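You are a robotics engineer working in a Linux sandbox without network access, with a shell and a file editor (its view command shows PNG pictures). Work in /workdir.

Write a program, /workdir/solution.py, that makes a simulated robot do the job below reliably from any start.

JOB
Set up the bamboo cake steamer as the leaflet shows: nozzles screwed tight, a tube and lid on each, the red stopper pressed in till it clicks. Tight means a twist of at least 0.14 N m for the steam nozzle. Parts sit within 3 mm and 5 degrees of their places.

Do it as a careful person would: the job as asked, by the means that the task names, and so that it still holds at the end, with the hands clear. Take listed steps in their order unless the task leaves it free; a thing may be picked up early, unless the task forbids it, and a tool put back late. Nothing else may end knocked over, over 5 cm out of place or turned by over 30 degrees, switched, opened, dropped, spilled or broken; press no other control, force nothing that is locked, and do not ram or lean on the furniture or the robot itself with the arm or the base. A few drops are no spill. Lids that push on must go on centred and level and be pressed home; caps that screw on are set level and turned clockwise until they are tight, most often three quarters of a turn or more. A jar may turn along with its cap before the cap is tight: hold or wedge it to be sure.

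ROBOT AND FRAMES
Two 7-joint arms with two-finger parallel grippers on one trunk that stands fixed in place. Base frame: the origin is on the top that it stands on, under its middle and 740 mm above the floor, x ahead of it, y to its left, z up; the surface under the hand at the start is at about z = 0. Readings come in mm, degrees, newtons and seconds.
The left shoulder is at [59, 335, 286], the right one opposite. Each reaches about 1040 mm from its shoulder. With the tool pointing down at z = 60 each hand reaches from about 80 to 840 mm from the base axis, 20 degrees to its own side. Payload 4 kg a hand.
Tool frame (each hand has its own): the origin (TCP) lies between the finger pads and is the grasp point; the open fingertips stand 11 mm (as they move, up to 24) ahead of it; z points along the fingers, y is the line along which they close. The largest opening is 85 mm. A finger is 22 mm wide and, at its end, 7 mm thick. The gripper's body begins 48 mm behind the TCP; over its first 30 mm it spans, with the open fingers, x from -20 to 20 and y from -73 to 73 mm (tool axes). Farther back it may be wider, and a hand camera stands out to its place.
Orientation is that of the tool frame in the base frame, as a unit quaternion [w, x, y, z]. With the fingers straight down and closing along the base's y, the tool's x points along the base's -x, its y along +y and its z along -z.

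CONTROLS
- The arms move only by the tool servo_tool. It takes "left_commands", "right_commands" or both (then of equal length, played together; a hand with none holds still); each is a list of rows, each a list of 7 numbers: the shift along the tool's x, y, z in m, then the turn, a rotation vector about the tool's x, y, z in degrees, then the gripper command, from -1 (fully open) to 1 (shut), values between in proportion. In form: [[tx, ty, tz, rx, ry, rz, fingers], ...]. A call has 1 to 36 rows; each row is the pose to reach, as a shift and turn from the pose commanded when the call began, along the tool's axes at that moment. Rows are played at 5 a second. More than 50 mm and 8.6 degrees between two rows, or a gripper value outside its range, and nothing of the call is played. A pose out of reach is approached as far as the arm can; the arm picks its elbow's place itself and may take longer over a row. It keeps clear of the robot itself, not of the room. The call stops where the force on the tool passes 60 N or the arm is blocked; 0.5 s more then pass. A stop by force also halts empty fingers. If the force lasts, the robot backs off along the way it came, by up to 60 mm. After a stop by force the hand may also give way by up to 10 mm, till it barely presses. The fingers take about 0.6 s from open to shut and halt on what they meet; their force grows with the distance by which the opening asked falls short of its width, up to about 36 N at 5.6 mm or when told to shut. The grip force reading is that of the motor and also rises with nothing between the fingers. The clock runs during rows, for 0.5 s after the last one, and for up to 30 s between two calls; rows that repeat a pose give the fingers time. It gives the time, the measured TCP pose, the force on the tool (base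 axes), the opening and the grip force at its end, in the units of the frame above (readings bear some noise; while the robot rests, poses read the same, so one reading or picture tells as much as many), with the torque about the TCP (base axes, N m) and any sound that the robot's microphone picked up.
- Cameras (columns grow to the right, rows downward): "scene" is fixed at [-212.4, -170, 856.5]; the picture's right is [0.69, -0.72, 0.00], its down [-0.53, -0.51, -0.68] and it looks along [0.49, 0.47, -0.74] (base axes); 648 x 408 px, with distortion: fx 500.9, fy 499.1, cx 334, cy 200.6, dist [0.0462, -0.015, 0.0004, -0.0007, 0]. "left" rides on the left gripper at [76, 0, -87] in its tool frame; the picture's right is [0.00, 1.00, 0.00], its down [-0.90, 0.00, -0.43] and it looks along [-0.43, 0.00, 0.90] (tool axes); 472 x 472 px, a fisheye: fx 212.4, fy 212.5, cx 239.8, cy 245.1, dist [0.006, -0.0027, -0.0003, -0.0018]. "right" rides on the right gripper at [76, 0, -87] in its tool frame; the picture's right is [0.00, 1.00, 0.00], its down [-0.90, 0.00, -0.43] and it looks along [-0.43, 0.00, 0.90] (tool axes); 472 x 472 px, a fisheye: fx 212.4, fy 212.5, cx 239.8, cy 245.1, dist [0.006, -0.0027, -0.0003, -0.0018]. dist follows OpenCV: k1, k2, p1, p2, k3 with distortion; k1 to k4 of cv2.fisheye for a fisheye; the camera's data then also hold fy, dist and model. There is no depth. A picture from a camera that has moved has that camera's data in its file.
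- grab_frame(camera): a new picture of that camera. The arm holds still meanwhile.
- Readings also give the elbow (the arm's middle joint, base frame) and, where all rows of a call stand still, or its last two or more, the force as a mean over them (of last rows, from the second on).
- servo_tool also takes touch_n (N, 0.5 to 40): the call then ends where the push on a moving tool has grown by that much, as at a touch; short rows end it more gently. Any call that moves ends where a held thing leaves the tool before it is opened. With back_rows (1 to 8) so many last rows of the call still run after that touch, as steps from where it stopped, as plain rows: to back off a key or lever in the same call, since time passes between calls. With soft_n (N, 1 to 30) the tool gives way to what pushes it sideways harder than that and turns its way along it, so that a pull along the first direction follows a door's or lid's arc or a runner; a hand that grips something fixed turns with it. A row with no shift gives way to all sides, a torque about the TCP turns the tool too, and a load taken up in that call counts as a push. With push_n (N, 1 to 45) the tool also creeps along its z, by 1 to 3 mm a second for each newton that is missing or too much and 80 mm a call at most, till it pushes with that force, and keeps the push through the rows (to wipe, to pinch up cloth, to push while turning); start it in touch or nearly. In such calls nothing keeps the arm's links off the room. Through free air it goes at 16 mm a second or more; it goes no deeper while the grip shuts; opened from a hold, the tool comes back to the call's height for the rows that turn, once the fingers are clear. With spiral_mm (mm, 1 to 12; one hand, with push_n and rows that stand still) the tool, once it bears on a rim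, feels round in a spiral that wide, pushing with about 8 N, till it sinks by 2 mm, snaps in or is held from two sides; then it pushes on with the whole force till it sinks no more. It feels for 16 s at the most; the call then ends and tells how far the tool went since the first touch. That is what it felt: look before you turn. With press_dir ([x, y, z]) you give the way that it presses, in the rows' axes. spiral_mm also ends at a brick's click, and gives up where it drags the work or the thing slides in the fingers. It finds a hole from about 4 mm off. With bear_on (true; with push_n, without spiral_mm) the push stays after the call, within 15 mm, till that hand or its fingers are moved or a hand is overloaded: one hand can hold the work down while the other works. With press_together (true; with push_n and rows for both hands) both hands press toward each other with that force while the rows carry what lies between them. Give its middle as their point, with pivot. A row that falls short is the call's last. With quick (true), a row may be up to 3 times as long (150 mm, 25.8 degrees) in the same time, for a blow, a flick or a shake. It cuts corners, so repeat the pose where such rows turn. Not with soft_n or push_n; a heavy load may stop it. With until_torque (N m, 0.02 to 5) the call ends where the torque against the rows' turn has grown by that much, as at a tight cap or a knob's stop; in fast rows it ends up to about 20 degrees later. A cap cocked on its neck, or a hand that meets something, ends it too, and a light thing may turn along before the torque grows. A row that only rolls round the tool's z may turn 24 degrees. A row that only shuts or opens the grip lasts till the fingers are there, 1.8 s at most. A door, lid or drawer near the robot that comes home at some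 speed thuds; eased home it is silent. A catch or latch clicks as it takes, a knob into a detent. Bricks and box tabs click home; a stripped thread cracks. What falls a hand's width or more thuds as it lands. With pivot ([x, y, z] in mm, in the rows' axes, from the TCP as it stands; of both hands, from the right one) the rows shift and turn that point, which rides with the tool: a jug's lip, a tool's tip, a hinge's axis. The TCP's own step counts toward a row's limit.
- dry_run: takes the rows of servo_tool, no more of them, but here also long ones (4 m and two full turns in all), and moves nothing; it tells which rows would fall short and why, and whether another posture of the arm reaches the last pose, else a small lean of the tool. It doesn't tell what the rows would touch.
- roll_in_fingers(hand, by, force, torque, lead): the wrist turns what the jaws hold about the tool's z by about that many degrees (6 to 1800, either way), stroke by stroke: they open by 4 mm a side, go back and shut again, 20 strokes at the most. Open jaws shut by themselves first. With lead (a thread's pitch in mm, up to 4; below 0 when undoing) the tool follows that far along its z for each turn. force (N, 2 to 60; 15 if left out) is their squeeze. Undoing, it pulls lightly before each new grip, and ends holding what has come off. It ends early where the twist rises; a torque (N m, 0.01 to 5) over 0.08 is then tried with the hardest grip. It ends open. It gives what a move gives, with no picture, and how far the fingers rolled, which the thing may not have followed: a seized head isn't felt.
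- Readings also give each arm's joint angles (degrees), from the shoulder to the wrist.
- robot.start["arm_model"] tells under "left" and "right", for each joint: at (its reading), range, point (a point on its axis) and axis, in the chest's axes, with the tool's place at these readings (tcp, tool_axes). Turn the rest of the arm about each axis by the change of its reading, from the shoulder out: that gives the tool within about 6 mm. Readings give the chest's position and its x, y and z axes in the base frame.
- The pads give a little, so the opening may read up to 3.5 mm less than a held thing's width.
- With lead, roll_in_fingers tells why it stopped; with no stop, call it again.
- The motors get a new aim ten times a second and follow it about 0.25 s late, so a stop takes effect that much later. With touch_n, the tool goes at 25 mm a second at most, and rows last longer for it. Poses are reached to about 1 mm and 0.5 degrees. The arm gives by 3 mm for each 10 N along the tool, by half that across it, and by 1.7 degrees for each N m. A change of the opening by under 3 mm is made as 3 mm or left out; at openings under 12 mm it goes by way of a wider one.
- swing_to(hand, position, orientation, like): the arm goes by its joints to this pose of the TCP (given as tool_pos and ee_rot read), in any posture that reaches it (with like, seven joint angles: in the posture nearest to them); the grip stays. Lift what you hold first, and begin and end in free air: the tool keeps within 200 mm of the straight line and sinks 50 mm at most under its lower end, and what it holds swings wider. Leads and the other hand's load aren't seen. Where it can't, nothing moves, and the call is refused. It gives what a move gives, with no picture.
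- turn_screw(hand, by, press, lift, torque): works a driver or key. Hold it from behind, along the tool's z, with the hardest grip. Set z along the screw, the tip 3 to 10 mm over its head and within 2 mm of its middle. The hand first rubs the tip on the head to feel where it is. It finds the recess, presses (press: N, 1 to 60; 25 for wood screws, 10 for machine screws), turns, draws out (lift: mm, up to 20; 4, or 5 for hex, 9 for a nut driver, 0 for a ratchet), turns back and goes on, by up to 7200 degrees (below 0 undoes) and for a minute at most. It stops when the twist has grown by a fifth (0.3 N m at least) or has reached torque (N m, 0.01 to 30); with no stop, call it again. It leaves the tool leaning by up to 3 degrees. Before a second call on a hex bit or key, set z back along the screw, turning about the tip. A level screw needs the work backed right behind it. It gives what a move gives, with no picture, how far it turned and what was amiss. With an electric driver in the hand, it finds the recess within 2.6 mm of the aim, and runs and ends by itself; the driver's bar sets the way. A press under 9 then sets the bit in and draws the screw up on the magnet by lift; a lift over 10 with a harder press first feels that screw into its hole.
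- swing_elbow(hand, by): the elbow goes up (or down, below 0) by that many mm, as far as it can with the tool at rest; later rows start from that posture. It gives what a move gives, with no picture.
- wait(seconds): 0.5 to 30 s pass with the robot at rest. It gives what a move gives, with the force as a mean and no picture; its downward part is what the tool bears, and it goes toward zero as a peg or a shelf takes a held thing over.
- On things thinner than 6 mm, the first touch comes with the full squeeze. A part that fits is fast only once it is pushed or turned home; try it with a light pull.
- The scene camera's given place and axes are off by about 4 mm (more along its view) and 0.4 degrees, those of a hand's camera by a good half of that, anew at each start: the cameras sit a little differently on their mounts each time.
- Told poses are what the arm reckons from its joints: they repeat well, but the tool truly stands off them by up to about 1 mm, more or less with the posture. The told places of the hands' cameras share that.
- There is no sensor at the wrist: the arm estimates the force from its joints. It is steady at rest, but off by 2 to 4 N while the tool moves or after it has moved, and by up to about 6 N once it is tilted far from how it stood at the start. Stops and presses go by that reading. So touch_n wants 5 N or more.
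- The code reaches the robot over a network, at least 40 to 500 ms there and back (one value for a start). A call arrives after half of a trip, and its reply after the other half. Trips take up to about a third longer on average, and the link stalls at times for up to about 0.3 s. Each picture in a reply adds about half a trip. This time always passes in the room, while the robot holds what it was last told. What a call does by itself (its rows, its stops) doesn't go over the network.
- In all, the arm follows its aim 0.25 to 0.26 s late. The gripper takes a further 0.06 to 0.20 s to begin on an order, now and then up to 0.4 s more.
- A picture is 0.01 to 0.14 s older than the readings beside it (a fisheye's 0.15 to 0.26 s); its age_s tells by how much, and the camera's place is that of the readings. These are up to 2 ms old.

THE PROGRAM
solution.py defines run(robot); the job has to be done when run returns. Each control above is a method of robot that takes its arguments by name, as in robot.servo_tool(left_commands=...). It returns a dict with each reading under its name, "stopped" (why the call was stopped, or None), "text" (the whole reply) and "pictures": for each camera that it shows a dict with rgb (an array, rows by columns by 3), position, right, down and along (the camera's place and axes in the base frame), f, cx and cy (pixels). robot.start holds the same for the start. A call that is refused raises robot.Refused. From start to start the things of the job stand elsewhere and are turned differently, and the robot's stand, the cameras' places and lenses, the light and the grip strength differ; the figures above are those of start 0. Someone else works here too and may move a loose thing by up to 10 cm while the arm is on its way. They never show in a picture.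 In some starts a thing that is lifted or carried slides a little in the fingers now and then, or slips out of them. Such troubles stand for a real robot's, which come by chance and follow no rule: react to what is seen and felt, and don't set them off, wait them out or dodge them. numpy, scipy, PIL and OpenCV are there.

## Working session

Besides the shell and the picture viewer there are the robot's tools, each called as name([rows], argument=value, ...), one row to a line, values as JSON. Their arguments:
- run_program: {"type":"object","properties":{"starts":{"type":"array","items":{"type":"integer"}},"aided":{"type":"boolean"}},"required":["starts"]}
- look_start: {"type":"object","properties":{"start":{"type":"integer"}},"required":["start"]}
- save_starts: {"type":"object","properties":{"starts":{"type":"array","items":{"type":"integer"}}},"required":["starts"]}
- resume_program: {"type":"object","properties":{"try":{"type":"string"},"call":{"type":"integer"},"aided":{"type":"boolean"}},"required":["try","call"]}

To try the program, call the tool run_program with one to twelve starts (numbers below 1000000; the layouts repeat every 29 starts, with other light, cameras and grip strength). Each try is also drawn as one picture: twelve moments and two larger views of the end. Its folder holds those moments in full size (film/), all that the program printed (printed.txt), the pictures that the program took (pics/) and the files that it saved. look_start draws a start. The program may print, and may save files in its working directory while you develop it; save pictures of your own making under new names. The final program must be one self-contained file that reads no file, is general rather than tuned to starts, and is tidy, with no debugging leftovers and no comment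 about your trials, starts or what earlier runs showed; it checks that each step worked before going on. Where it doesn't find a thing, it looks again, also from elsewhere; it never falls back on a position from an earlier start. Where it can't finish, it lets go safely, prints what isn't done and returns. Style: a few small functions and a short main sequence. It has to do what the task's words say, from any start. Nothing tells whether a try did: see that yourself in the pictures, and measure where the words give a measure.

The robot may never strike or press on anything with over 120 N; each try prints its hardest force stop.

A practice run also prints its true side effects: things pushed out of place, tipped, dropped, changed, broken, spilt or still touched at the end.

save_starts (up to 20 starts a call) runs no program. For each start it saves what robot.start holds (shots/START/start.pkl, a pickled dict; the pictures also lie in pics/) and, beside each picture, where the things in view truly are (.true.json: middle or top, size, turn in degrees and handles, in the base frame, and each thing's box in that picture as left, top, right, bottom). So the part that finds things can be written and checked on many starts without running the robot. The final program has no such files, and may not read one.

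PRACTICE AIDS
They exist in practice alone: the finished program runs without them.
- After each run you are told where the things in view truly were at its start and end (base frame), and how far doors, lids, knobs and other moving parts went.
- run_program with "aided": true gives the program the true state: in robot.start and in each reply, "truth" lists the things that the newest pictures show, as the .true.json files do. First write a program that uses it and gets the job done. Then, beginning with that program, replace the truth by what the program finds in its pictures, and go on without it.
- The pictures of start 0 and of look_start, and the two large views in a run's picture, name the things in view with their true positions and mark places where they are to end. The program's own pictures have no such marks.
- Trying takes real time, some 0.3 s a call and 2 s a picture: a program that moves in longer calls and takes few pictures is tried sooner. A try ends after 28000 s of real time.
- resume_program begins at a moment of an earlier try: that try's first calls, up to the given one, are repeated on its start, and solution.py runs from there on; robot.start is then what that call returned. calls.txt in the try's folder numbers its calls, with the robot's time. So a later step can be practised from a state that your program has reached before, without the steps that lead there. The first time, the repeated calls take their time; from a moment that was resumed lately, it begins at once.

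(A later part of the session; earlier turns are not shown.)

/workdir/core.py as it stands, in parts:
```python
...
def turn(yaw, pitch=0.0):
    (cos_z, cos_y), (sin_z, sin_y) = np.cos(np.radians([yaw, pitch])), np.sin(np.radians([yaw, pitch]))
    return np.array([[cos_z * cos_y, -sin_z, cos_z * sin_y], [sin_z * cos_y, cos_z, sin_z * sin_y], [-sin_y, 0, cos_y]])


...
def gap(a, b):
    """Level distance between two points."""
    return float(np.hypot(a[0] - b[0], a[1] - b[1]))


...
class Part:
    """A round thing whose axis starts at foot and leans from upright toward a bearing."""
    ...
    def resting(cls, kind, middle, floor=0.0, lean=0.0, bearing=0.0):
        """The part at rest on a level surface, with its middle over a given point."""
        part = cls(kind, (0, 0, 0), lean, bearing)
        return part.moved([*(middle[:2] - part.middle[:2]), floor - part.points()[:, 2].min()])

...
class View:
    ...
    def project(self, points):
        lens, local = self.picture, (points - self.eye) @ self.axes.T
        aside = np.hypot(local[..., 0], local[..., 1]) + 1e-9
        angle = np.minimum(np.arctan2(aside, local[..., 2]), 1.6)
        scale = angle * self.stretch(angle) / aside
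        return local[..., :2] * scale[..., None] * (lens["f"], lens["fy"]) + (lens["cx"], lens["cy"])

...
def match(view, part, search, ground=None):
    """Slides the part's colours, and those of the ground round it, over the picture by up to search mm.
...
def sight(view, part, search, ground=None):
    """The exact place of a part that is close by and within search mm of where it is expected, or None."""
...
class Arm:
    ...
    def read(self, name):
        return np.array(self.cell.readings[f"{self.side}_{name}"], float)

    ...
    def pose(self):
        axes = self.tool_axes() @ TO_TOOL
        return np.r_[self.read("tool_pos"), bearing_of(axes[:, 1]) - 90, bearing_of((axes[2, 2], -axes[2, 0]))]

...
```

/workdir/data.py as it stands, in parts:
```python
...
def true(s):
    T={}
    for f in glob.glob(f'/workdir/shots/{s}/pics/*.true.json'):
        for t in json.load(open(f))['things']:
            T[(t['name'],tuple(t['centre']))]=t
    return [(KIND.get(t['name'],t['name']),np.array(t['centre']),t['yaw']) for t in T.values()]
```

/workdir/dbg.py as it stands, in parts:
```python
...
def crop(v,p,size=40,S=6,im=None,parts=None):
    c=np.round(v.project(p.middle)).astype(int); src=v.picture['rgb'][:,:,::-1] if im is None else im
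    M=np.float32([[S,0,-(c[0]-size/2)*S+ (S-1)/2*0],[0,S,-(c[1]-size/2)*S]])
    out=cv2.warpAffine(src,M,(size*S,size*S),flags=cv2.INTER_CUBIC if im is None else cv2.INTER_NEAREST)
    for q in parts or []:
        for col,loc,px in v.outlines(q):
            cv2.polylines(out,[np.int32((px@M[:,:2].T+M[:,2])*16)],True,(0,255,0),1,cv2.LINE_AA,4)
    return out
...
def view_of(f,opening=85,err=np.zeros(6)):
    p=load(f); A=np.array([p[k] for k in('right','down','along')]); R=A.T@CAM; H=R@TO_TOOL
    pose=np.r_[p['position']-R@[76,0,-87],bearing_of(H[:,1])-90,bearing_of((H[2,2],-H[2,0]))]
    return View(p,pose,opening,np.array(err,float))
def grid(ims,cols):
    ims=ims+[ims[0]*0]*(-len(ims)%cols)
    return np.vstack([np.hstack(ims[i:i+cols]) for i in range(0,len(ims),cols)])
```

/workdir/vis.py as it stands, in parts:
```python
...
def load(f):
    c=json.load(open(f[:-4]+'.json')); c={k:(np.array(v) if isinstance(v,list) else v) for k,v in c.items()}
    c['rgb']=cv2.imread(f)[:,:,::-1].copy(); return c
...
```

```bash
cd /workdir; f=runs/012_start3/printed.txt; a=$(grep -n "== tube seat 2" $f | head -1 | cut -d: -f1); b=$(grep -n "== lid seat 1" $f | head -1 | cut -d: -f1); sed -n "${a},${b}p" $f | cut -c1-250 | sed 's/stopped in row . (\(left\|right\) hand): the force on the tool changed.*/TOUCH/'; grep -n "roll_in" runs/012_start3/calls.txt | cut -c1-600
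```

```text
== tube seat 2 clock 531.9 real 593
    choose: tube [221.5 297.   40.1] lean 0.0 right held lean 0 pose [221.5 297.   72.   75.    0. ] cpu 0.2
  #166 536.3 l servo_t left_=17 [360.5 542.8 300.   35.2  -0.2] F[ 1.  -1.6 -0.8] Tz0.07 o63.7 J[-21   9  17  98  -3  73   4]  
  #167 541.0 r servo_t right=20 [254.8  96.2 177.9  64.8   0.5] F[-0.4 -0.6  0. ] Tz0.00 o64.0 J[ 52  31 -20  92  12  59 -11]  
  #168 543.0 r servo_t right=7 [222.2 297.  134.6  75.2  -0.4] F[-0.6  0.3  0.3] Tz-0.07 o63.7 J[ 68  56 -19  51  16  75  -8]  
  #170 pic right
    find_parts: [('tube', 220, 295), ('tube', 441, 305)] cpu 0.1
    sight tube at [220.1 294.6  40. ] score 0.92 q 1.00 -> [-0.3  0.3 -0. ] (0.0, 47) true [220.0, 295.0, 40.0] tilt 0 z [0.0, 80.0]
  #171 547.6 r servo_t right=3 touch=9 [219.6 294.6  71.4  74.7   0.1] F[-1.9  1.   0.4] Tz0.08 o63.7 J[ 69  60 -18  55  17  68 -10]  
  #172 549.1 r servo_t right=1 [219.3 294.6  71.8  74.7   0. ] F[-2.2 -1.6 -0.8] Tz0.08 o41.6 J[ 68  60 -18  55  17  67 -10]  
  #173 550.8 r servo_t right=20 [252.2 244.2 171.5  43.7  -0. ] F[-1.4  0.2  0.1] Tz-0.16 o0.0 J[ 66  47 -13  61  10  73 -34] stopped in row 6 (right hand): the held thing left the tool; the commanded pose is now the 
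fit tube 2 - the tube is not in the fingers
  #174 552.1 r servo_t right=1 [252.5 244.  171.2  43.7  -0. ] F[-2.5  0.4  0.8] Tz-0.15 o60.4 J[ 66  47 -13  61  10  73 -34]  
  #175 553.2 r servo_t right=2 [251.4 244.4 260.9  43.7  -0. ] F[-1.2 -0.6  0.9] Tz-0.11 o60.4 J[ 66  44 -13  50   9  87 -32]  
  #177 pic right
    find_parts: [('tube', 441, 305), ('tube', 281, 331, 90.0, 60.0), ('lid', 133, 39)] cpu 0.4
== tube seat 2 clock 554.4 real 614
    choose: tube [441.1 305.   40.1] lean 0.0 left held lean 0 pose [441.1 305.   72.   45.    0. ] cpu 0.2
  #178 560.0 r servo_t right=20 [ 344.2 -405.6  296.3  -19.7    0.1] F[-0.3  0.9 -0.4] Tz-0.11 o60.4 J[  6  -1  21 110   0  71  -5]  
  #179 561.8 r servo_t right=5 [ 363.3 -542.   300.9  -35.2   -0.3] F[-2.5  1.1  0.6] Tz-0.04 o60.4 J[-8 10 32 98 -6 73  6]  
  #180 562.7 r swing_e by=100 [ 363.2 -541.8  300.9  -35.2   -0.4] F[-2.4  1.   0.6] Tz-0.05 o60.4 J[-8 10 32 98 -6 73  6]  {'right hand out of reach, approached as far as the arm can': 'row 1'}
  #181 565.6 l servo_t left_=10 [440.7 304.3 132.6  44.8   0.1] F[ 1.6 -2.5 -0.7] Tz0.02 o63.7 J[  8  23   6 114  -3  43 -45]  
  #183 pic left
    find_parts: [('tube', 442, 306)] cpu 0.2
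    sight tube at [442.4 305.7  40. ] score 0.97 q 0.99 -> [ 0.1 -0.1  0. ] (0.0, -13) true [442.0, 304.0, 40.0] tilt 0 z [0.0, 80.0]
  #184 570.4 l servo_t left_=3 touch=9 [442.9 305.9  71.9  45.3   0.1] F[ 1.7 -0.3  1.1] Tz0.29 o63.7 J[  7  31   5 117  -5  32 -44]  
  #185 572.0 l servo_t left_=1 [442.7 305.9  71.9  45.3   0.1] F[ 1.7 -0.5  1. ] Tz0.25 o40.3 J[  7  31   5 117  -5  32 -44]  
  #186 576.6 l servo_t left_=20 [340.7 106.2 202.  -45.   -0. ] F[ 1.1  0.1 -0.7] Tz-0.01 o40.3 J[ 23  15 -19 111   6  55   0]  
  #188 pic left
    sight nozzle at [373.   74.9  95. ] score 0.99 q 1.00 -> [ 0.5 -0.1  0. ] (0.0, 18) true [373.0, 73.0, 95.0] tilt 0 z [81.0, 108.0]
    slide: slid 2.2 values [2.2 7.4] q 0.47 held [ -0.2  -0.  -71.9] 0 model [340.6 106.4 170.1] true [340.0, 107.0, 164.0] tilt 1 z [124.0, 205.0] cpu 0.0
  #189 579.0 l servo_t left_=2 [373.4  74.7 187.2 -45.4   0. ] F[ 1.3 -0.9 -0.3] Tz0.13 o40.3 J[ 26  22 -18 104   8  55  -2]  
  #190 579.8 l servo_t left_=1 [373.3  74.9 187.3 -44.8  -0. ] F[ 1.1 -1.6 -0.7] Tz0.10 o40.3 J[ 25  22 -18 104   8  55  -2]  
  #191 581.6 l servo_t left_=1 touch=7 [373.   74.1 166.4 -44.9  -0. ] F[-1.  -2.3  0.2] Tz0.19 o40.3 J[ 26  24 -18 106   9  51  -3] TOUCH
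  #192 582.5 l servo_t left_=1 [374.7  75.3 203.3 -44.8  -0. ] F[ 1.2 -1.2 -0.6] Tz-0.05 o40.3 J[ 25  21 -18 103   8  58  -2]  
    insert: False cpu 0.1
  #193 585.9 l servo_t left_=13 [495.3  99.5  96.3  -0.3  -0.3] F[ 0.8  0.  -2. ] Tz0.06 o40.3 J[ 25  38  -4  94   4  48 -31]  
  #194 587.6 l servo_t left_=1 touch=6 [495.5  99.8  80.4  -0.3   0.1] F[ 1.6 -2.4  0.2] Tz0.02 o40.3 J[ 25  40  -4  95   4  46 -30] TOUCH
  #195 588.9 l servo_t left_=1 [495.5  99.8  80.3  -0.3   0.1] F[ 1.7 -2.3 -0.2] Tz0.04 o63.4 J[ 25  40  -4  95   4  46 -30]  
  #196 590.0 l servo_t left_=2 [494.5  99.  160.   -0.3   0. ] F[ 1.  -1.3 -0.3] Tz0.03 o63.4 J[ 25  33  -4  90   4  58 -31]  
fit tube 2 - it needs a new grip
  #197 590.8 l servo_t left_=1 [494.7  99.1 160.6  -0.3   0.1] F[ 1.3 -1.2  0.4] Tz-0.02 o63.4 J[ 25  33  -5  90   3  57 -30]  
  #198 592.0 l servo_t left_=3 [494.3  98.7 260.   -0.3   0.1] F[ 0.7 -1.4 -1.1] Tz0.02 o63.4 J[ 25  27  -5  80   2  73 -30]  
  #200 pic left
    find_parts: [] cpu 0.3
== tube seat 2 clock 593.1 real 658
    choose: tube [495. 100.  40.] lean 0.0 left held lean 0 pose [495. 100.  72.   0.   0.] cpu 0.3
  #201 595.6 l servo_t left_=5 [495.8  99.9 132.5   0.2  -0.2] F[ 1.2 -0.3 -1.4] Tz0.02 o63.4 J[ 25  35  -4  92   3  53 -31]  
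  #203 pic left
    find_parts: [] cpu 0.2
    sight tube at [495. 100.  40.] score 0.97 q 0.91 -> [ 0.9  0.7 -0. ] (0.0, -12) true [495.0, 99.0, 40.0] tilt 0 z [0.0, 80.0]
  #204 600.5 l servo_t left_=3 touch=9 [495.7 100.6  71.6   0.2   0.2] F[ 2.3 -0.6 -0.9] Tz0.13 o63.4 J[ 25  41  -4  95   3  44 -31]  
  #205 601.8 l servo_t left_=1 [496.2 100.2  71.7   0.2   0.1] F[ 3.  -0.9  0.5] Tz-0.03 o40.3 J[ 25  41  -4  95   3  44 -31]  
  #206 605.3 l servo_t left_=14 [340.9 107.3 202.  -45.2  -0.1] F[ 2.  -1.5 -1.4] Tz0.05 o40.3 J[ 24  15 -18 111   6  55   1]  
  #208 pic left
    sight nozzle at [373.5  74.8  95. ] score 0.99 q 1.00 -> [-0.1 -0.   0. ] (0.0, 15) true [373.0, 73.0, 95.0] tilt 0 z [81.0, 108.0]
    slide: slid 0.5 values [-0.5  2.3] q 0.66 held [ -0.1   0.  -71.7] 0 model [340.9 107.1 170.1] true [340.0, 107.0, 170.0] tilt 0 z [130.0, 210.0] cpu 0.0
  #209 607.7 l servo_t left_=2 [374.   74.3 187.2 -45.2  -0.1] F[ 0.9 -1.4 -1.6] Tz0.01 o40.3 J[ 26  22 -17 104   8  55  -2]  
  #210 608.5 l servo_t left_=1 [373.3  75.1 186.1 -45.2  -0.1] F[ 1.5 -0.4 -1.6] Tz-0.05 o40.3 J[ 26  22 -17 105   8  55  -2]  
  #211 610.7 l servo_t left_=1 touch=7 [373.1  74.  157.8 -44.7  -0.2] F[ 1.1 -2.4  1. ] Tz0.13 o40.3 J[ 27  24 -17 107   9  50  -3] TOUCH
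    insert: True cpu 0.1
  #212 612.0 l servo_t left_=1 [373.4  74.5 157.8 -44.7   0.3] F[ 2.1 -1.8 -0.7] Tz0.05 o63.4 J[ 27  25 -16 107   9  50  -3]  
  #213 613.1 l servo_t left_=2 [373.   74.3 218.  -44.6   0.2] F[ 0.5 -2.  -1.6] Tz-0.09 o63.4 J[ 26  20 -18 101   6  60  -1]  
  #215 pic left
    sight tube at [373.4  74.7 127. ] score 0.99 q 0.91 -> [ 0.6 -0.5  0. ] (0.0, -46) true [373.0, 73.0, 126.0] tilt 0 z [86.0, 166.0]
== tube seat 3 clock 614.2 real 685
    choose: tube [280.8 330.7  21. ] lean 90.0 left held lean 40 pose [297.6 359.9  32.7  60.   50. ] cpu 0.1
  #216 619.1 l servo_t left_=20 [270.  341.8 119.8  48.   43.4] F[1.6 1.2 1.2] Tz-0.12 o63.4 J[-20  36   9 117 -20  70  -5]  
  #217 620.4 l servo_t left_=3 [297.5 359.4 114.7  60.1  49.9] F[ 0.2 -0.4  2.3] Tz0.03 o63.4 J[-27  43  10 111 -25  77  -6]  
  #219 pic left
    find_parts: [] cpu 0.1
    sight tube at [280.8 330.7  21. ] score 0.87 q 0.65 -> [-0.5 -1.6  0. ] (90.0, 53) true [281.0, 330.0, 21.0] tilt 90 z [-8.0, 50.0]
  #220 625.9 l servo_t left_=3 touch=9 [300.6 356.1  32.3  52.8  49.8] F[ 0.5 -0.3  2.8] Tz-0.08 o63.4 J[-24  54   8 108 -24  69  -2]  
  #221 627.5 l servo_t left_=1 [301.  356.4  32.4  52.7  50.2] F[-0.6 -0.2  2.8] Tz-0.04 o41.6 J[-24  55   8 107 -24  69  -2]  
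    insert: False cpu 0.0
  #222 632.5 l servo_t left_=20 [419.6 531.9 119.8 -15.4  11.3] F[ 1.4 -1.2 -0.9] Tz0.04 o41.6 J[-23  33   1 100   8  56  34]  
  #223 637.2 l servo_t left_=20 [517.1 324.2 124.9 -90.1 -31.5] F[ 1.7 -1.4 -0.5] Tz-0.11 o41.6 J[-44  47 -42  96  -2  53 102]  
  #224 638.8 l servo_t left_=5 [ 472.4  285.9   98.8 -104.8  -40.1] F[ 2.  -0.7  1.5] Tz-0.04 o41.6 J[-45  55 -46  97   0  56 113]  
  #225 640.7 l swing_e by=100 [ 472.9  285.8   99.3 -104.8  -40.1] F[ 1.1 -1.1  1.3] Tz-0.05 o41.6 J[-28  46 -15  98 -27  62 138]  {'left hand out of reach, approached as far as the arm can': 'row 1'}
  #226 642.8 l servo_t left_=1 touch=6 [ 472.9  286.8   73.3 -105.4  -39.8] F[-0.1  0.3  1. ] Tz0.20 o41.6 J[-27  49 -15  97 -26  60 138] TOUCH
  #227 644.1 l servo_t left_=1 [ 472.7  286.5   73.2 -105.4  -39.8] F[ 0.3 -0.3  0.1] Tz0.10 o63.7 J[-28  49 -16  98 -26  59 139]  
  #228 645.1 l servo_t left_=2 [ 472.3  286.8  153.6 -105.3  -39.7] F[-0.1 -1.5  0.1] Tz-0.14 o63.7 J[-28  40 -16  96 -26  68 134]  
fit tube 3 - it needs a new grip
  #229 646.0 l servo_t left_=1 [ 472.5  286.8  153.5 -105.1  -39.7] F[ 0.9 -0.4  0.6] Tz-0.12 o63.7 J[-28  40 -16  95 -25  68 133]  
  #230 647.4 l servo_t left_=3 [ 471.7  286.5  260.1 -105.2  -39.8] F[ 1.7 -0.7  0.7] Tz-0.24 o63.7 J[-28  31 -16  88 -26  82 126]  
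  #232 pic left
    find_parts: [('tube', 471, 277), ('lid', 129, 36), ('lid', 218, -2), ('lid', 125, -46)] cpu 0.1
== tube seat 3 clock 648.5 real 722
    choose: tube [471.4 277.3  40.1] lean 0.0 left held lean 0 pose [471.4 277.3  72.  240.   -0. ] cpu 0.3
  #233 651.3 l servo_t left_=8 [ 471.9  277.6  131.9 -120.1   -0.2] F[ 1.8 -1.1 -0.7] Tz0.02 o63.7 J[  0  28 -10 107   6  46 107]  
  #235 pic left
    find_parts: [('tube', 470, 277)] cpu 0.1
    sight tube at [470.1 277.4  40. ] score 0.94 q 1.00 -> [ 0.4 -0.1  0. ] (0.0, -13) true [470.0, 276.0, 40.0] tilt 0 z [0.0, 80.0]
  #236 656.0 l servo_t left_=3 touch=9 [ 470.2  277.2   71.4 -120.     0.3] F[ 1.6 -1.  -0.3] Tz0.06 o63.7 J[  1  34  -9 111   9  36 104]  
  #237 657.5 l servo_t left_=1 [ 470.4  276.9   72.2 -120.     0.4] F[ 3.  -0.1  0. ] Tz-0.04 o40.3 J[  1  34  -9 111   9  36 104]  
  #238 659.8 l servo_t left_=8 [ 387.1  196.3  202.9 -120.    -0. ] F[ 1.9 -2.  -0.8] Tz0.09 o40.3 J[ 10  14 -14 112   4  55  93]  
  #240 pic left
    sight nozzle at [364.5 156.3  95. ] score 1.00 q 1.00 -> [0.2 0.2 0. ] (0.0, 17) true [364.0, 155.0, 95.0] tilt 0 z [81.0, 108.0]
    slide: slid 0.5 values [-0.5  2.2] q 0.73 held [  0.1  -0.  -72.2] 0 model [387.  196.2 170.7] true [387.0, 195.0, 171.0] tilt 0 z [131.0, 211.0] cpu 0.0
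  #241 662.3 l servo_t left_=2 [ 364.6  155.9  187.2 -120.1   -0. ] F[ 1.7 -0.6  0.3] Tz0.15 o40.3 J[ 16  16 -16 114   5  52  85]  
  #242 663.1 l servo_t left_=1 [ 365.4  156.9  187.2 -120.    -0. ] F[ 2.3 -1.4  0.9] Tz0.12 o40.3 J[ 16  15 -16 114   5  52  85]  
  #243 665.3 l servo_t left_=1 touch=7 [ 364.3  156.4  158.5 -120.    -0. ] F[ 0.7 -0.9  0.2] Tz0.13 o40.3 J[ 17  18 -16 116   7  46  83] TOUCH
    insert: True cpu 0.2
  #244 666.5 l servo_t left_=1 [ 364.2  156.4  158.4 -120.    -0. ] F[ 1.2 -1.1 -0.6] Tz0.13 o63.4 J[ 17  18 -16 116   7  46  83]  
  #245 667.6 l servo_t left_=2 [ 364.2  156.5  218.3 -120.    -0.1] F[ 1.9 -1.5 -1.1] Tz-0.08 o63.4 J[ 15  13 -17 111   4  57  86]  
  #247 pic left
    sight tube at [364.7 156.5 127. ] score 0.99 q 0.92 -> [-1.2 -0.8  0. ] (0.0, -14) true [364.0, 155.0, 126.0] tilt 0 z [86.0, 166.0]
== lid seat 1 clock 668.7 real 751
73:73 202.2 s roll_in_fingers
84:84 242.9 s roll_in_fingers
104:104 332.5 s roll_in_fingers
115:115 375.6 s roll_in_fingers
135:135 464.9 s roll_in_fingers
146:146 505.6 s roll_in_fingers
```

```bash
cd /workdir; ls runs/012_start24/pics | head -8; grep -n "calibrate" runs/012_*/printed.txt; cat > t9.py <<'EOF'
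from dbg import *
np.set_printoptions(precision=1,suppress=True,linewidth=200)
import re,sys
def err(run,side):
    m=re.findall(rf'calibrate: {side} err (\[.*?\])',open(f'runs/{run}/printed.txt').read()); return eval(m[-1])
if __name__=='__main__':
  ims=[]
  for run,n,kind,xy,z,w,size in (('012_start24',65,'stud',(438.4,93.2),81,28,36),('012_start24',95,'stud',(449.3,174.5),81,28,36),('012_start24',60,'nozzle',(279,-25),0,50,66),('012_start24',110,'nozzle',(320,175.5),0,50,66),('012_start24',87,'nozzle',(438.4,93.2),81.5,50,76),('012_start24',95,'nozzle',(426.3,215.6),113.8,28,110)):
    import glob
    f=sorted(glob.glob(f'runs/{run}/pics/*_left.png')); f=[x for x in f if int(x.split('/')[-1][:3])==n]
    if not f: print('none',n); continue
    v=view_of(f[0],w,err(run,'left')); p=Part(kind,(*xy,z)); s=sight(v,p,8)
    print(kind,s and s.foot-p.foot, v.pose)
    ims.append(cv2.resize(crop(v,p,size,S=12,parts=[p]),(460,460),interpolation=cv2.INTER_AREA))
  cv2.imwrite('pics/t.png',grid(ims,3))
EOF
python3 t9.py
```

```text
000_left.json
000_left.png
000_right.json
000_right.png
000_scene.json
000_scene.png
010_left.json
010_left.png
runs/012_start24/printed.txt:33:    calibrate: left err [-0.75, 0.41, -1.08, -0.08, -0.02, -0.03] chest [444.6 146.6 -97.6] cpu 1.0
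runs/012_start24/printed.txt:64:    calibrate: right err [1.48, 0.64, 3.67, 0.36, -0.2, -0.06] chest [443.5 146.2 -97.4] cpu 1.0
runs/012_start3/printed.txt:35:    calibrate: left err [-0.56, -1.3, -2.51, -0.08, -0.07, -0.04] chest [376.1  45.8 -84.1] cpu 1.1
runs/012_start3/printed.txt:67:    calibrate: right err [-0.7, 2.4, 0.09, -0.06, 0.03, 0.0] chest [375.1  43.7 -83.8] cpu 1.2
none 65
none 95
none 60
nozzle None [438.   95.4 177.6 -80.5   0.8]
none 87
none 95
```

```bash
cd /workdir; ls runs/012_start24/pics | grep png | tr '\n' ' '; grep -E " pic " runs/012_start24/printed.txt | awk '{printf "%s ", $1}'; head -c 900 runs/012_start24/pics/010_left.json
```

```text
000_left.png 000_right.png 000_scene.png 010_left.png 014_left.png 018_left.png 023_left.png 030_right.png 035_right.png 040_right.png 045_right.png 049_right.png 056_right.png 070_right.png 078_left.png 084_left.png 100_left.png 110_left.png 113_left.png 119_left.png 132_left.png 135_left.png 143_left.png 146_left.png 152_left.png 167_left.png 176_left.png 179_left.png 184_left.png 200_left.png 209_left.png 212_left.png 217_left.png 230_left.png 233_left.png 238_left.png 245_left.png 249_left.png 259_left.png 262_left.png 266_left.png 269_left.png 275_left.png 282_left.png 285_left.png 290_left.png 298_left.png 301_left.png 306_left.png 313_left.png 316_left.png 322_left.png 329_left.png 333_left.png 338_left.png 345_left.png #7 #10 #13 #17 #22 #26 #30 #34 #37 #42 #54 #60 #65 #79 #87 #90 #95 #107 #110 #117 #120 #125 #139 #147 #150 #155 #169 #177 #180 #185 #197 #200 #205 #212 #215 #225 #228 #232 #235 #240 #247 #250 #255 #262 #265 #270 #277 #280 #285 #292 #296 #301 #308 {"position": [369.7, 61.0, 263.4], "right": [-0.4757, 0.8796, -0.0012], "down": [0.7952, 0.4306, 0.427], "along": [0.3761, 0.2021, -0.9042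], "f": 212.4, "cx": 239.8, "cy": 245.1, "fy": 212.5, "dist": [0.006, -0.0027, -0.0003, -0.0018], "model": "fisheye", "age_s": 0.243}
```

```bash
cd /workdir; cat > logs.py <<'EOF'
from dbg import *
import re,glob,json
np.set_printoptions(precision=1,suppress=True,linewidth=200)
def err(run,side):
    m=re.findall(rf'calibrate: {side} err (\[.*?\])',open(f'runs/{run}/printed.txt').read()); return eval(m[-1]) if m else [0]*6
def pics(run):
    """call number -> dict(file, side, opening, lines)"""
    files=[f for f in sorted(glob.glob(f'runs/{run}/pics/*.png')) if '/000_' not in f]
    out={};op={'l':85,'r':85};cur=None
    for line in open(f'runs/{run}/printed.txt'):
        m=re.match(r'\s+#(\d+) pic (\w+)',line)
        if m:
            if len(out)>=len(files): break
            cur=out[int(m[1])]=dict(file=files[len(out)],side=m[2],opening=op[m[2][0]],lines=[],run=run); continue
        m=re.match(r'\s+#\d+ [\d.]+ ([lr]) .* o([\d.]+) J',line)
        if m: op[m[1]]=float(m[2]); cur=None
        elif cur is not None: cur['lines'].append(line.strip())
    return out
def vw(p): return view_of(p['file'],p['opening'],err(p['run'],p['side']))
def tile(v,p,size,parts=None,n=400): return cv2.resize(crop(v,p,size,S=12,parts=[p] if parts is None else parts),(n,n),interpolation=cv2.INTER_AREA)
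EOF
cat > t9.py <<'EOF'
from logs import *
P=pics('012_start24'); ims=[]
for n,kind,xy,z,size in ((65,'stud',(438.4,93.2),81,36),(95,'stud',(449.3,174.5),81,36),(60,'nozzle',(279,-25),0,66),(110,'nozzle',(320,175.5),0,66),(87,'nozzle',(438.4,93.2),81.5,76),(95,'nozzle',(426.3,215.6),113.8,110)):
    v=vw(P[n]); p=Part(kind,(*xy,z)); s=sight(v,p,8)
    print(kind,s and s.foot-p.foot, v.pose); ims.append(tile(v,p,size,n=460))
cv2.imwrite('pics/t.png',grid(ims,3))
EOF
python3 t9.py
```

```text
stud [-0.6  1.4  0. ] [413.5 134.6 144.9 -59.7   0.2]
stud [-0.9  1.3 -0. ] [425.3 216.6 145.1 -59.8   0.3]
nozzle [0.1 0.8 0. ] [278.6 -26.3 115.9  -0.1   0.3]
nozzle [-0.7  0.3  0. ] [316.1 177.1 115.6   0.1   0.8]
nozzle [-0.3 -0.5  0. ] [438.   95.4 177.6 -80.5   0.8]
nozzle [-0.9  0.8  0. ] [425.3 216.6 145.1 -59.8   0.3]
```

View /workdir/pics/t.png

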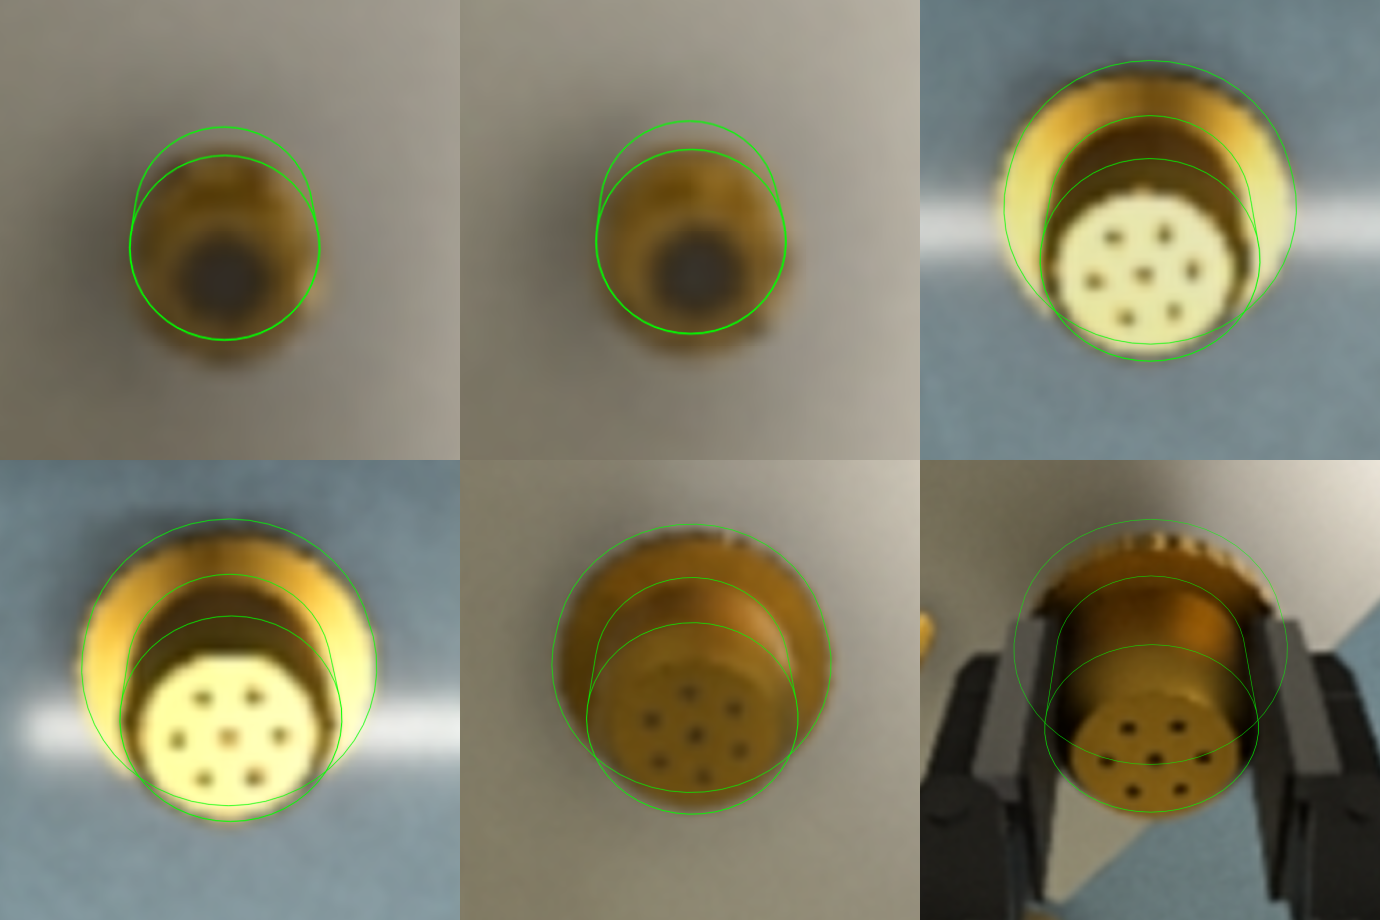

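```bash
cd /workdir; cat > t10.py <<'EOF'
from logs import *
import sys
for run in sys.argv[1:]:
    P=pics(run); print(run)
    rows=[];studs=[]
    for n,p in P.items():
        for l in p['lines']:
            m=re.match(r'sight (\w+) at \[(.*?)\] score ([\d.]+) q ([\d.]+) -> \[(.*?)\] .*?(?:true (\[.*?\]).*)?$',l)
            if m:
                at=np.array(m[2].split(),float)+np.array(m[5].split(),float); tr=m[6] and np.array(eval(m[6]))
                rows.append((n,p,m[1],at,tr,m[3],m[4]))
                if m[1] in('nozzle','stopper') and tr is not None and tr[2]>80: studs.append(tr)
    for n,p,k,at,tr,sc,q in rows:
        if tr is None:
            c=[s for s in studs if gap(s,at)<20]
            if not c: continue
            tr=np.mean(c,axis=0)
        v=view_of(p['file']) ; e=(at-tr)*[1,1,0]; rel=(tr-v.pose[:3])@turn(v.pose[3])
        if (k in('stud','neck') and v.pose[2]>170): continue
        print(f"{n:4d} {p['side'][0]} {k:8s} yaw {v.pose[3]:5.0f} rel {rel.round()} err {e[:2]} hand {(e@turn(v.pose[3]))[:2]} {sc} {q}")
EOF
python3 t10.py 012_start24 012_start3
```

```text
012_start24
  37 r stopper  yaw  -195 rel [  -7.   -2. -101.] err [-1.8 -0.4] hand [1.6 0.9] 0.99 1.00
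  42 r neck     yaw  -225 rel [ 45.   1. -52.] err [-0.9  0.5] hand [1.  0.3] 0.99 1.00
  54 r stopper  yaw  -225 rel [ -1.  -1. -82.] err [-1.   0.3] hand [0.9 0.5] 0.98 1.00
  60 l nozzle   yaw    -0 rel [   0.    1. -102.] err [0.2 0.7] hand [0.2 0.7] 0.61 0.89
  65 l stud     yaw   -60 rel [ 48.   0. -50.] err [-0.2  1.6] hand [-1.5  0.6] 1.00 1.00
  87 l nozzle   yaw   -80 rel [  2.  -0. -83.] err [ 0.1 -0.4] hand [0.4 0. ] 0.98 0.95
  90 l nozzle   yaw  -105 rel [   1.    2. -102.] err [-1.  -0.6] hand [ 0.8 -0.8] 0.94 0.97
  95 l stud     yaw   -60 rel [ 49.  -1. -50.] err [-0.6  1.7] hand [-1.8  0.3] 1.00 0.99
 110 l nozzle   yaw     0 rel [   4.   -2. -102.] err [-0.6  0.8] hand [-0.6  0.8] 0.72 0.92
 120 l nozzle   yaw     0 rel [   3.   -2. -102.] err [-0.5  0.5] hand [-0.5  0.5] 0.81 0.87
 125 l stud     yaw   -60 rel [ 47.   1. -52.] err [-0.3  1.7] hand [-1.6  0.6] 1.00 0.99
 147 l nozzle   yaw   -71 rel [  2.  -0. -84.] err [0.1 0.2] hand [-0.2  0.2] 0.98 1.00
 150 l nozzle   yaw   -60 rel [   0.    2. -102.] err [-0.2 -0.7] hand [ 0.5 -0.5] 0.95 0.95
 155 l stud     yaw   -90 rel [ 47.   2. -51.] err [-0.4  1. ] hand [-1.  -0.4] 0.96 1.00
 177 l nozzle   yaw   -91 rel [  2.   1. -83.] err [-0.6 -1.1] hand [ 1.1 -0.6] 0.99 0.99
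 180 l tube     yaw  -120 rel [  2.   2. -93.] err [-0.6  0.7] hand [-0.3 -0.9] 0.95 1.00
 185 l nozzle   yaw   -90 rel [  47.   -0. -108.] err [-0.3  0.3] hand [-0.3 -0.3] 0.99 1.00
 200 l tube     yaw   -15 rel [  1.  -0. -92.] err [-0.5  0.8] hand [-0.7  0.6] 0.82 0.98
 205 l nozzle   yaw     0 rel [  47.   -1. -108.] err [-0.5  1.2] hand [-0.5  1.2] 0.99 1.00
 212 l tube     yaw    -0 rel [  2.  -3. -92.] err [0.2 1.1] hand [0.2 1.1] 0.97 0.91
 215 l tube     yaw    30 rel [ -3.  -1. -96.] err [0.5 1.2] hand [1.  0.8] 0.95 0.83
 235 l tube     yaw   -60 rel [  3.   1. -93.] err [-0.8  0.9] hand [-1.2 -0.2] 0.94 0.91
 240 l nozzle   yaw   -90 rel [  48.    1. -107.] err [-0.2  1.2] hand [-1.2 -0.2] 0.99 1.00
 247 l tube     yaw   -90 rel [  2.   1. -92.] err [-0.9 -0.3] hand [ 0.3 -0.9] 1.00 0.91
 250 l tube     yaw   -45 rel [  2.  -0. -92.] err [-0.1  0.1] hand [-0.1  0. ] 0.96 1.00
 255 l nozzle   yaw   -75 rel [  49.    1. -108.] err [-0.7  0.7] hand [-0.9 -0.5] 0.99 1.00
 262 l tube     yaw   -75 rel [  3.   2. -93.] err [-0.7 -0.5] hand [ 0.3 -0.8] 0.99 0.96
 265 l lid      yaw  -135 rel [  1.   3. -96.] err [-0.6  1.2] hand [-0.4 -1.3] 0.96 0.89
 270 l tube     yaw   -75 rel [  46.    1. -106.] err [-0.5  0.4] hand [-0.5 -0.4] 0.98 1.00
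 277 l lid      yaw   -75 rel [  2.   1. -84.] err [-0.6  0.9] hand [-1.  -0.4] 0.95 0.59
 280 l lid      yaw  -105 rel [  4.  -0. -99.] err [-1.3  0.6] hand [-0.3 -1.4] 0.96 0.83
 285 l tube     yaw   -60 rel [  47.    0. -106.] err [-0.6  0.8] hand [-1.  -0.1] 0.97 0.97
 292 l lid      yaw   -60 rel [  1.   0. -85.] err [ 0.  -0.5] hand [ 0.4 -0.2] 0.97 0.55
 296 l lid      yaw    75 rel [ -1.  -3. -99.] err [-1.1  0.9] hand [0.6 1.3] 0.97 0.94
 301 l tube     yaw     0 rel [  47.   -2. -105.] err [-0.4  1. ] hand [-0.4  1. ] 0.98 0.90
 308 l lid      yaw     0 rel [ -0.  -2. -85.] err [0.  1.4] hand [0.  1.4] 0.97 0.76
012_start3
  37 r stopper  yaw  -240 rel [   0.    5. -100.] err [-0.5  0.1] hand [0.3 0.4] 0.96 1.00
  42 r neck     yaw  -225 rel [ 46.  -0. -52.] err [ 0.  -0.7] hand [-0.5  0.5] 1.00 1.00
  54 r stopper  yaw  -225 rel [  1.   0. -83.] err [-0.1 -0.1] hand [-0.   0.1] 0.98 1.00
  60 l nozzle   yaw   -90 rel [   1.   -6. -102.] err [1.4 0. ] hand [0.  1.4] 0.96 0.94
  65 l stud     yaw   -45 rel [ 46.   0. -50.] err [0.1 2. ] hand [-1.3  1.5] 0.99 0.99
  88 l nozzle   yaw   -96 rel [  4.  -0. -83.] err [0.7 0.8] hand [-0.9  0.6] 0.99 0.99
  91 l nozzle   yaw  -135 rel [   5.    1. -101.] err [ 0.1 -0.3] hand [0.1 0.3] 0.95 0.95
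  96 l stud     yaw   -90 rel [ 49.  -0. -51.] err [-0.2  2.1] hand [-2.1 -0.2] 0.97 1.00
 119 l nozzle   yaw   -72 rel [  2.  -0. -83.] err [0.5 0.8] hand [-0.6  0.7] 0.98 1.00
 122 l nozzle   yaw   -15 rel [  -3.   -3. -103.] err [1.6 1.8] hand [1.1 2.2] 0.96 0.80
 127 l stud     yaw   -45 rel [ 45.  -2. -53.] err [0.5 1.6] hand [-0.8  1.5] 0.97 1.00
 150 l nozzle   yaw   -94 rel [  3.  -0. -83.] err [0.9 0.3] hand [-0.4  0.9] 0.99 0.90
 153 l tube     yaw  -104 rel [  3.  -9. -95.] err [0.9 0.6] hand [-0.8  0.7] 0.97 1.00
 158 l nozzle   yaw   -60 rel [  49.   -3. -110.] err [0.8 1.3] hand [-0.7  1.3] 0.99 1.00
 165 l tube     yaw   -60 rel [  4.  -2. -94.] err [1.5 0.4] hand [0.4 1.5] 0.98 0.95
 170 r tube     yaw    75 rel [ -2.   2. -95.] err [-0.2 -0.1] hand [-0.1  0.2] 0.92 1.00
 183 l tube     yaw    45 rel [  0.  -2. -93.] err [0.5 1.6] hand [1.5 0.8] 0.97 0.99
 188 l nozzle   yaw   -45 rel [  48.   -2. -107.] err [0.5 1.8] hand [-0.9  1.6] 0.99 1.00
 203 l tube     yaw     0 rel [ -1.  -2. -93.] err [0.9 1.7] hand [0.9 1.7] 0.97 0.91
 208 l nozzle   yaw   -45 rel [  48.   -2. -107.] err [0.4 1.8] hand [-1.   1.6] 0.99 1.00
 215 l tube     yaw   -45 rel [  2.  -2. -92.] err [1.  1.2] hand [-0.1  1.6] 0.99 0.91
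 219 l tube     yaw    60 rel [-35.  -1. -94.] err [-0.7 -0.9] hand [-1.1  0.2] 0.87 0.65
 235 l tube     yaw  -120 rel [  5.  -1. -92.] err [0.5 1.3] hand [-1.4 -0.2] 0.94 1.00
 240 l nozzle   yaw  -120 rel [  49.    1. -108.] err [0.7 1.5] hand [-1.6 -0.1] 1.00 1.00
 247 l tube     yaw  -120 rel [  3.   1. -92.] err [-0.5  0.7] hand [-0.4 -0.8] 0.99 0.92
 250 l lid      yaw   -45 rel [ -5.  -5. -99.] err [1.  1.1] hand [-0.1  1.5] 0.96 0.99
 255 l tube     yaw     0 rel [  44.   -3. -104.] err [1.7 1.4] hand [1.7 1.4] 0.99 0.97
 262 l lid      yaw    -0 rel [ -0.  -3. -85.] err [0.9 2.3] hand [0.9 2.3] 0.99 0.82
 265 l lid      yaw   -15 rel [  0.  -1. -99.] err [1.1 1.2] hand [0.8 1.4] 0.56 0.99
 270 l tube     yaw    -0 rel [  44.   -4. -104.] err [0.8 2.1] hand [0.8 2.1] 0.98 1.00
 277 l lid      yaw    -0 rel [ -1.  -2. -84.] err [0.8 1.9] hand [0.8 1.9] 0.79 0.80
 280 l lid      yaw     0 rel [ -2.  -2. -97.] err [1.1 1.3] hand [1.1 1.3] 0.97 0.97
 285 l tube     yaw    -0 rel [  44.   -3. -105.] err [0.5 1.9] hand [0.5 1.9] 0.99 0.87
 292 l lid      yaw     0 rel [ -0.  -2. -85.] err [0.8 1.7] hand [0.8 1.7] 0.81 0.77
```

```bash
cd /workdir; cat data.py; python3 - <<'EOF'
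import json,glob,numpy as np
from core import turn
np.set_printoptions(precision=0,suppress=True,linewidth=200)
for s in range(29):
    T={}
    for f in glob.glob(f'shots/{s}/pics/*.true.json'):
        d=json.load(open(f)); d=d if isinstance(d,list) else d.get('things',d)
        for t in d: T[t['name']]=t
    c=T['steam chest']; l=T.get('leaflet')
    if s==0: print(c,l)
    R=turn(c['yaw'] if 'yaw' in c else c['turn'])
    print(s,c['centre'],c.get('yaw'),l and ((np.array(l['centre'])-c['centre'])@R, l.get('yaw'), l['size']), [(n[:8],t['centre'][:2]) for n,t in T.items() if n not in('steam chest','leaflet','bamboo tube','tube lid','steam nozzle','filler stopper')])
EOF
```

```text
import pickle,json,glob,numpy as np
KIND={'bamboo tube':'tube','tube lid':'lid','steam nozzle':'nozzle','filler stopper':'stopper','steam chest':'chest'}
def start(s): return pickle.load(open(f'/workdir/shots/{s}/start.pkl','rb'))
def true(s):
    T={}
    for f in glob.glob(f'/workdir/shots/{s}/pics/*.true.json'):
        for t in json.load(open(f))['things']:
            T[(t['name'],tuple(t['centre']))]=t
    return [(KIND.get(t['name'],t['name']),np.array(t['centre']),t['yaw']) for t in T.values()]
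{'name': 'steam chest', 'centre': [375.0, 278.0, 48.0], 'size': [389.0, 146.0, 95.0], 'yaw': -96.0, 'tilt': 0, 'foot_top_z': [0.0, 95.0], 'box': [63, 149, 232, 244]} {'name': 'leaflet', 'centre': [642.0, 204.0, 133.0], 'size': [420.0, 193.0, 265.0], 'yaw': -105.0, 'tilt': 0, 'foot_top_z': [0.0, 265.0], 'box': [27, 242, 222, 396]}
0 [375.0, 278.0, 48.0] -96.0 (array([ 46., 273.,  85.]), -105.0, [420.0, 193.0, 265.0]) []
1 [383.0, 41.0, 48.0] 96.0 (array([ -35., -233.,   85.]), -88.0, [420.0, 193.0, 265.0]) [('kopitiam', [647.0, -482.0])]
2 [423.0, 286.0, 48.0] 103.0 (array([ -97., -236.,   85.]), -87.0, [420.0, 193.0, 265.0]) []
3 [376.0, 43.0, 48.0] -84.0 (array([ 24., 254.,  85.]), -88.0, [420.0, 193.0, 265.0]) []
4 [361.0, 48.0, 48.0] -92.0 (array([-89., 235.,  85.]), -80.0, [420.0, 193.0, 265.0]) []
5 [450.0, 155.0, 48.0] 82.0 (array([ 159., -220.,   85.]), -89.0, [420.0, 193.0, 265.0]) []
6 [430.0, 75.0, 48.0] -95.0 (array([ 30., 247.,  85.]), -87.0, [420.0, 193.0, 265.0]) []
7 [389.0, -17.0, 48.0] -100.0 (array([-121.,  248.,   85.]), -89.0, [420.0, 193.0, 265.0]) []
8 [323.0, 71.0, 48.0] -93.0 (array([ 29., 286.,  85.]), -96.0, [420.0, 193.0, 265.0]) [('grated p', [660.0, 420.0])]
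9 [361.0, -99.0, 48.0] -83.0 (array([101., 279.,  85.]), -80.0, [420.0, 193.0, 265.0]) []
10 [390.0, -76.0, 48.0] 90.0 (array([ 112., -241.,   85.]), -81.0, [420.0, 193.0, 265.0]) []
11 [400.0, -64.0, 48.0] 97.0 (array([ -66., -258.,   85.]), -96.0, [420.0, 193.0, 265.0]) [('grated p', [710.0, 320.0])]
12 [418.0, 164.0, 48.0] 85.0 (array([  76., -238.,   85.]), -92.0, [420.0, 193.0, 265.0]) []
13 [335.0, -62.0, 48.0] 84.0 (array([ -16., -252.,   85.]), -86.0, [420.0, 193.0, 265.0]) [('grated p', [710.0, 320.0])]
14 [457.0, 116.0, 48.0] -90.0 (array([-112.,  221.,   85.]), -93.0, [420.0, 193.0, 265.0]) []
15 [390.0, -65.0, 48.0] -96.0 (array([  6., 274.,  85.]), -98.0, [420.0, 193.0, 265.0]) [('grated p', [710.0, 320.0])]
16 [437.0, 21.0, 48.0] -113.0 (array([-56., 255.,  85.]), -89.0, [420.0, 193.0, 265.0]) []
17 [399.0, 63.0, 48.0] -91.0 (array([104., 280.,  85.]), -88.0, [420.0, 193.0, 265.0]) [('kopitiam', [697.0, -482.0])]
18 [386.0, 14.0, 48.0] 86.0 (array([-100., -227.,   85.]), -85.0, [420.0, 193.0, 265.0]) [('kopitiam', [697.0, -532.0])]
19 [407.0, 161.0, 48.0] -88.0 (array([-30., 238.,  85.]), -81.0, [420.0, 193.0, 265.0]) [('grated p', [710.0, 520.0])]
20 [457.0, 109.0, 48.0] 98.0 (array([ -66., -231.,   85.]), -90.0, [420.0, 193.0, 265.0]) [('grated p', [710.0, 420.0])]
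21 [369.0, -53.0, 48.0] -90.0 (array([-65., 220.,  85.]), -82.0, [420.0, 193.0, 265.0]) []
22 [420.0, 40.0, 48.0] -114.0 (array([-121.,  246.,   85.]), -90.0, [420.0, 193.0, 265.0]) [('grated p', [710.0, 420.0])]
23 [388.0, -271.0, 48.0] -81.0 (array([ 81., 249.,  85.]), -82.0, [420.0, 193.0, 265.0]) [('grated p', [710.0, 120.0]), ('kopitiam', [697.0, -782.0])]
24 [445.0, 145.0, 48.0] -98.0 (array([ 65., 259.,  85.]), -90.0, [420.0, 193.0, 265.0]) [('grated p', [710.0, 470.0])]
25 [293.0, 536.0, 48.0] -117.0 None []
26 [402.0, 158.0, 48.0] -96.0 (array([ 58., 260.,  85.]), -81.0, [420.0, 193.0, 265.0]) [('coarse r', [730.0, 650.0]), ('grated p', [710.0, 520.0])]
27 [388.0, 12.0, 48.0] -90.0 (array([-63., 253.,  85.]), -79.0, [420.0, 193.0, 265.0]) [('kopitiam', [697.0, -532.0])]
28 [425.0, -91.0, 48.0] -94.0 (array([ -0., 231.,  85.]), -92.0, [420.0, 193.0, 265.0]) [('grated p', [710.0, 320.0])]
```

```bash
cd /workdir; cat > t9.py <<'EOF'
from logs import *
COL=dict(table=(90,60,30),steel=(170,170,170),yellow=(0,220,255),red=(0,0,255),dark=(0,0,0),knob=(255,0,255))
def classes(v):
    im=np.full(v.clear.shape+(3,),60,np.uint8)
    for k in ('table','steel','yellow','red','dark','knob'): im[v.masks[k]>0]=COL[k]
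    return im
ims=[];cl=[]
for run,n,kind,xy,z,size in (('012_start24',60,'nozzle',(279,-25),0,80),('012_start24',110,'nozzle',(320,175.5),0,80),('012_start3',265,'lid',(220,-1),0,80),('012_start3',219,'tube',(281,330),0,150)):
    v=vw(pics(run)[n]); p=Part(kind,(*xy,z))
    if kind=='tube': p=Part.resting('tube',np.array([281.,330,0]),0,90,53)
    ims.append(tile(v,p,size,[],n=350)); cl.append(cv2.resize(crop(v,p,size,im=classes(v),parts=[p]),(350,350)))
    px=np.int32(v.project(p.at(p.length))); print(v.picture['rgb'][px[1]+3,px[0]+3],[l[px[1]+3,px[0]+3] for l in v.layers])
cv2.imwrite('pics/t.png',grid(ims+cl,4))
EOF
python3 t9.py
```

```text
[232 230 173] [np.float32(0.49578524), np.float32(0.17753887), np.float32(0.52249116)]
[255 255 182] [np.float32(0.521564), np.float32(0.15873766), np.float32(0.50301963)]
[101 100  91] [np.float32(0.3262391), np.float32(0.20677233), np.float32(-0.29199696)]
[34 26  8] [np.float32(1.3184488), np.float32(0.4152553), np.float32(-1.6597925)]
```

View /workdir/pics/t.png

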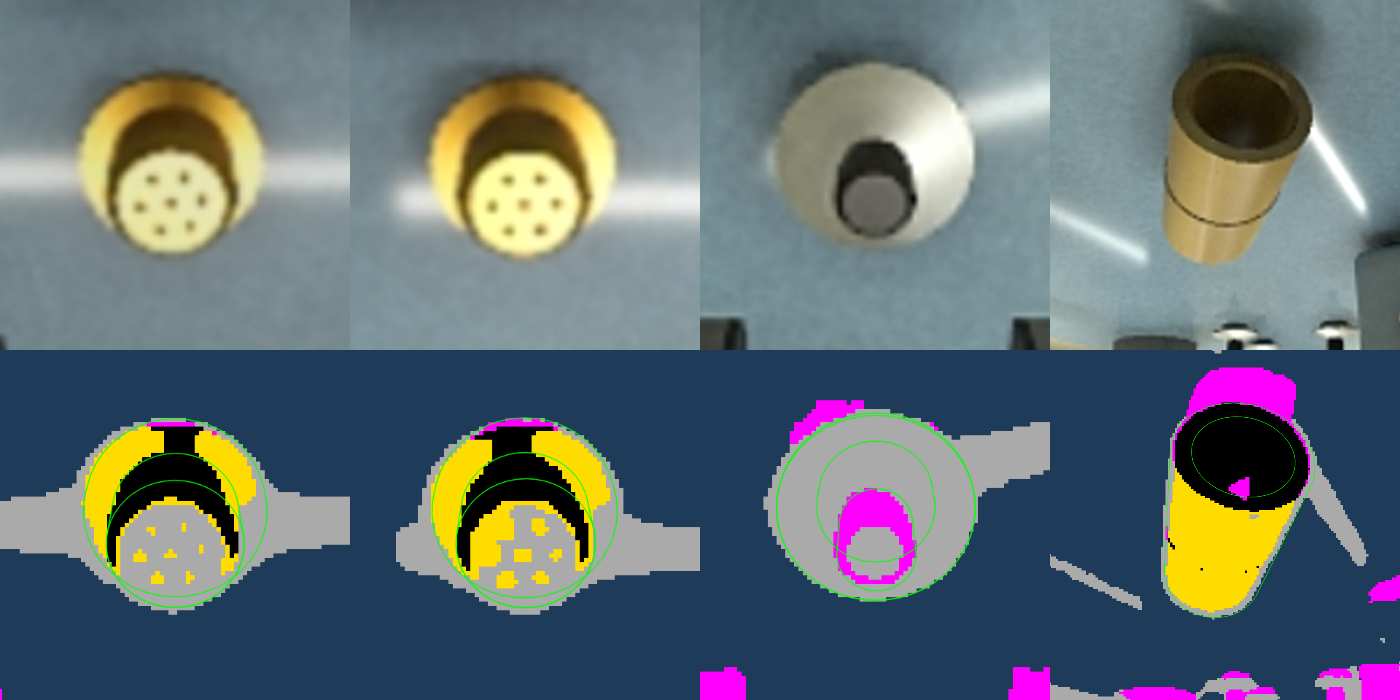

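```bash
cd /workdir; cat > t9.py <<'EOF'
from logs import *
ims=[]
for run,n,xy,z,size in (('012_start24',117,(363,432),0,70),('012_start24',107,(191,404),0,70),('012_start3',177,(442,305),0,80),('012_start3',232,(470,276),0,100),('012_start24',270,(449,174),86,150),('012_start24',212,(320,150),0,150),('012_start3',255,(373,73),86,150),('012_start3',292,(373,73),86,150)):
    v=vw(pics(run)[n]); p=Part('tube',(*xy,z)); 
    if n==212: p=Part('tube',(438,93,86))
    S=12; im=crop(v,p,size,S=S); c=np.round(v.project(p.middle)).astype(int)
    d=(v.eye-p.foot)*[1,1,0]; d/=np.linalg.norm(d)
    for h in range(0,81,10):
        q=(v.project(p.at(h)+21*d)-c+size/2)*S; cv2.circle(im,tuple(np.int32(q)),size//25,(0,255,0),-1)
    ims.append(cv2.resize(im,(350,350),interpolation=cv2.INTER_AREA))
cv2.imwrite('pics/t.png',grid(ims,4))
EOF
python3 t9.py
```

```text
(no output)
```

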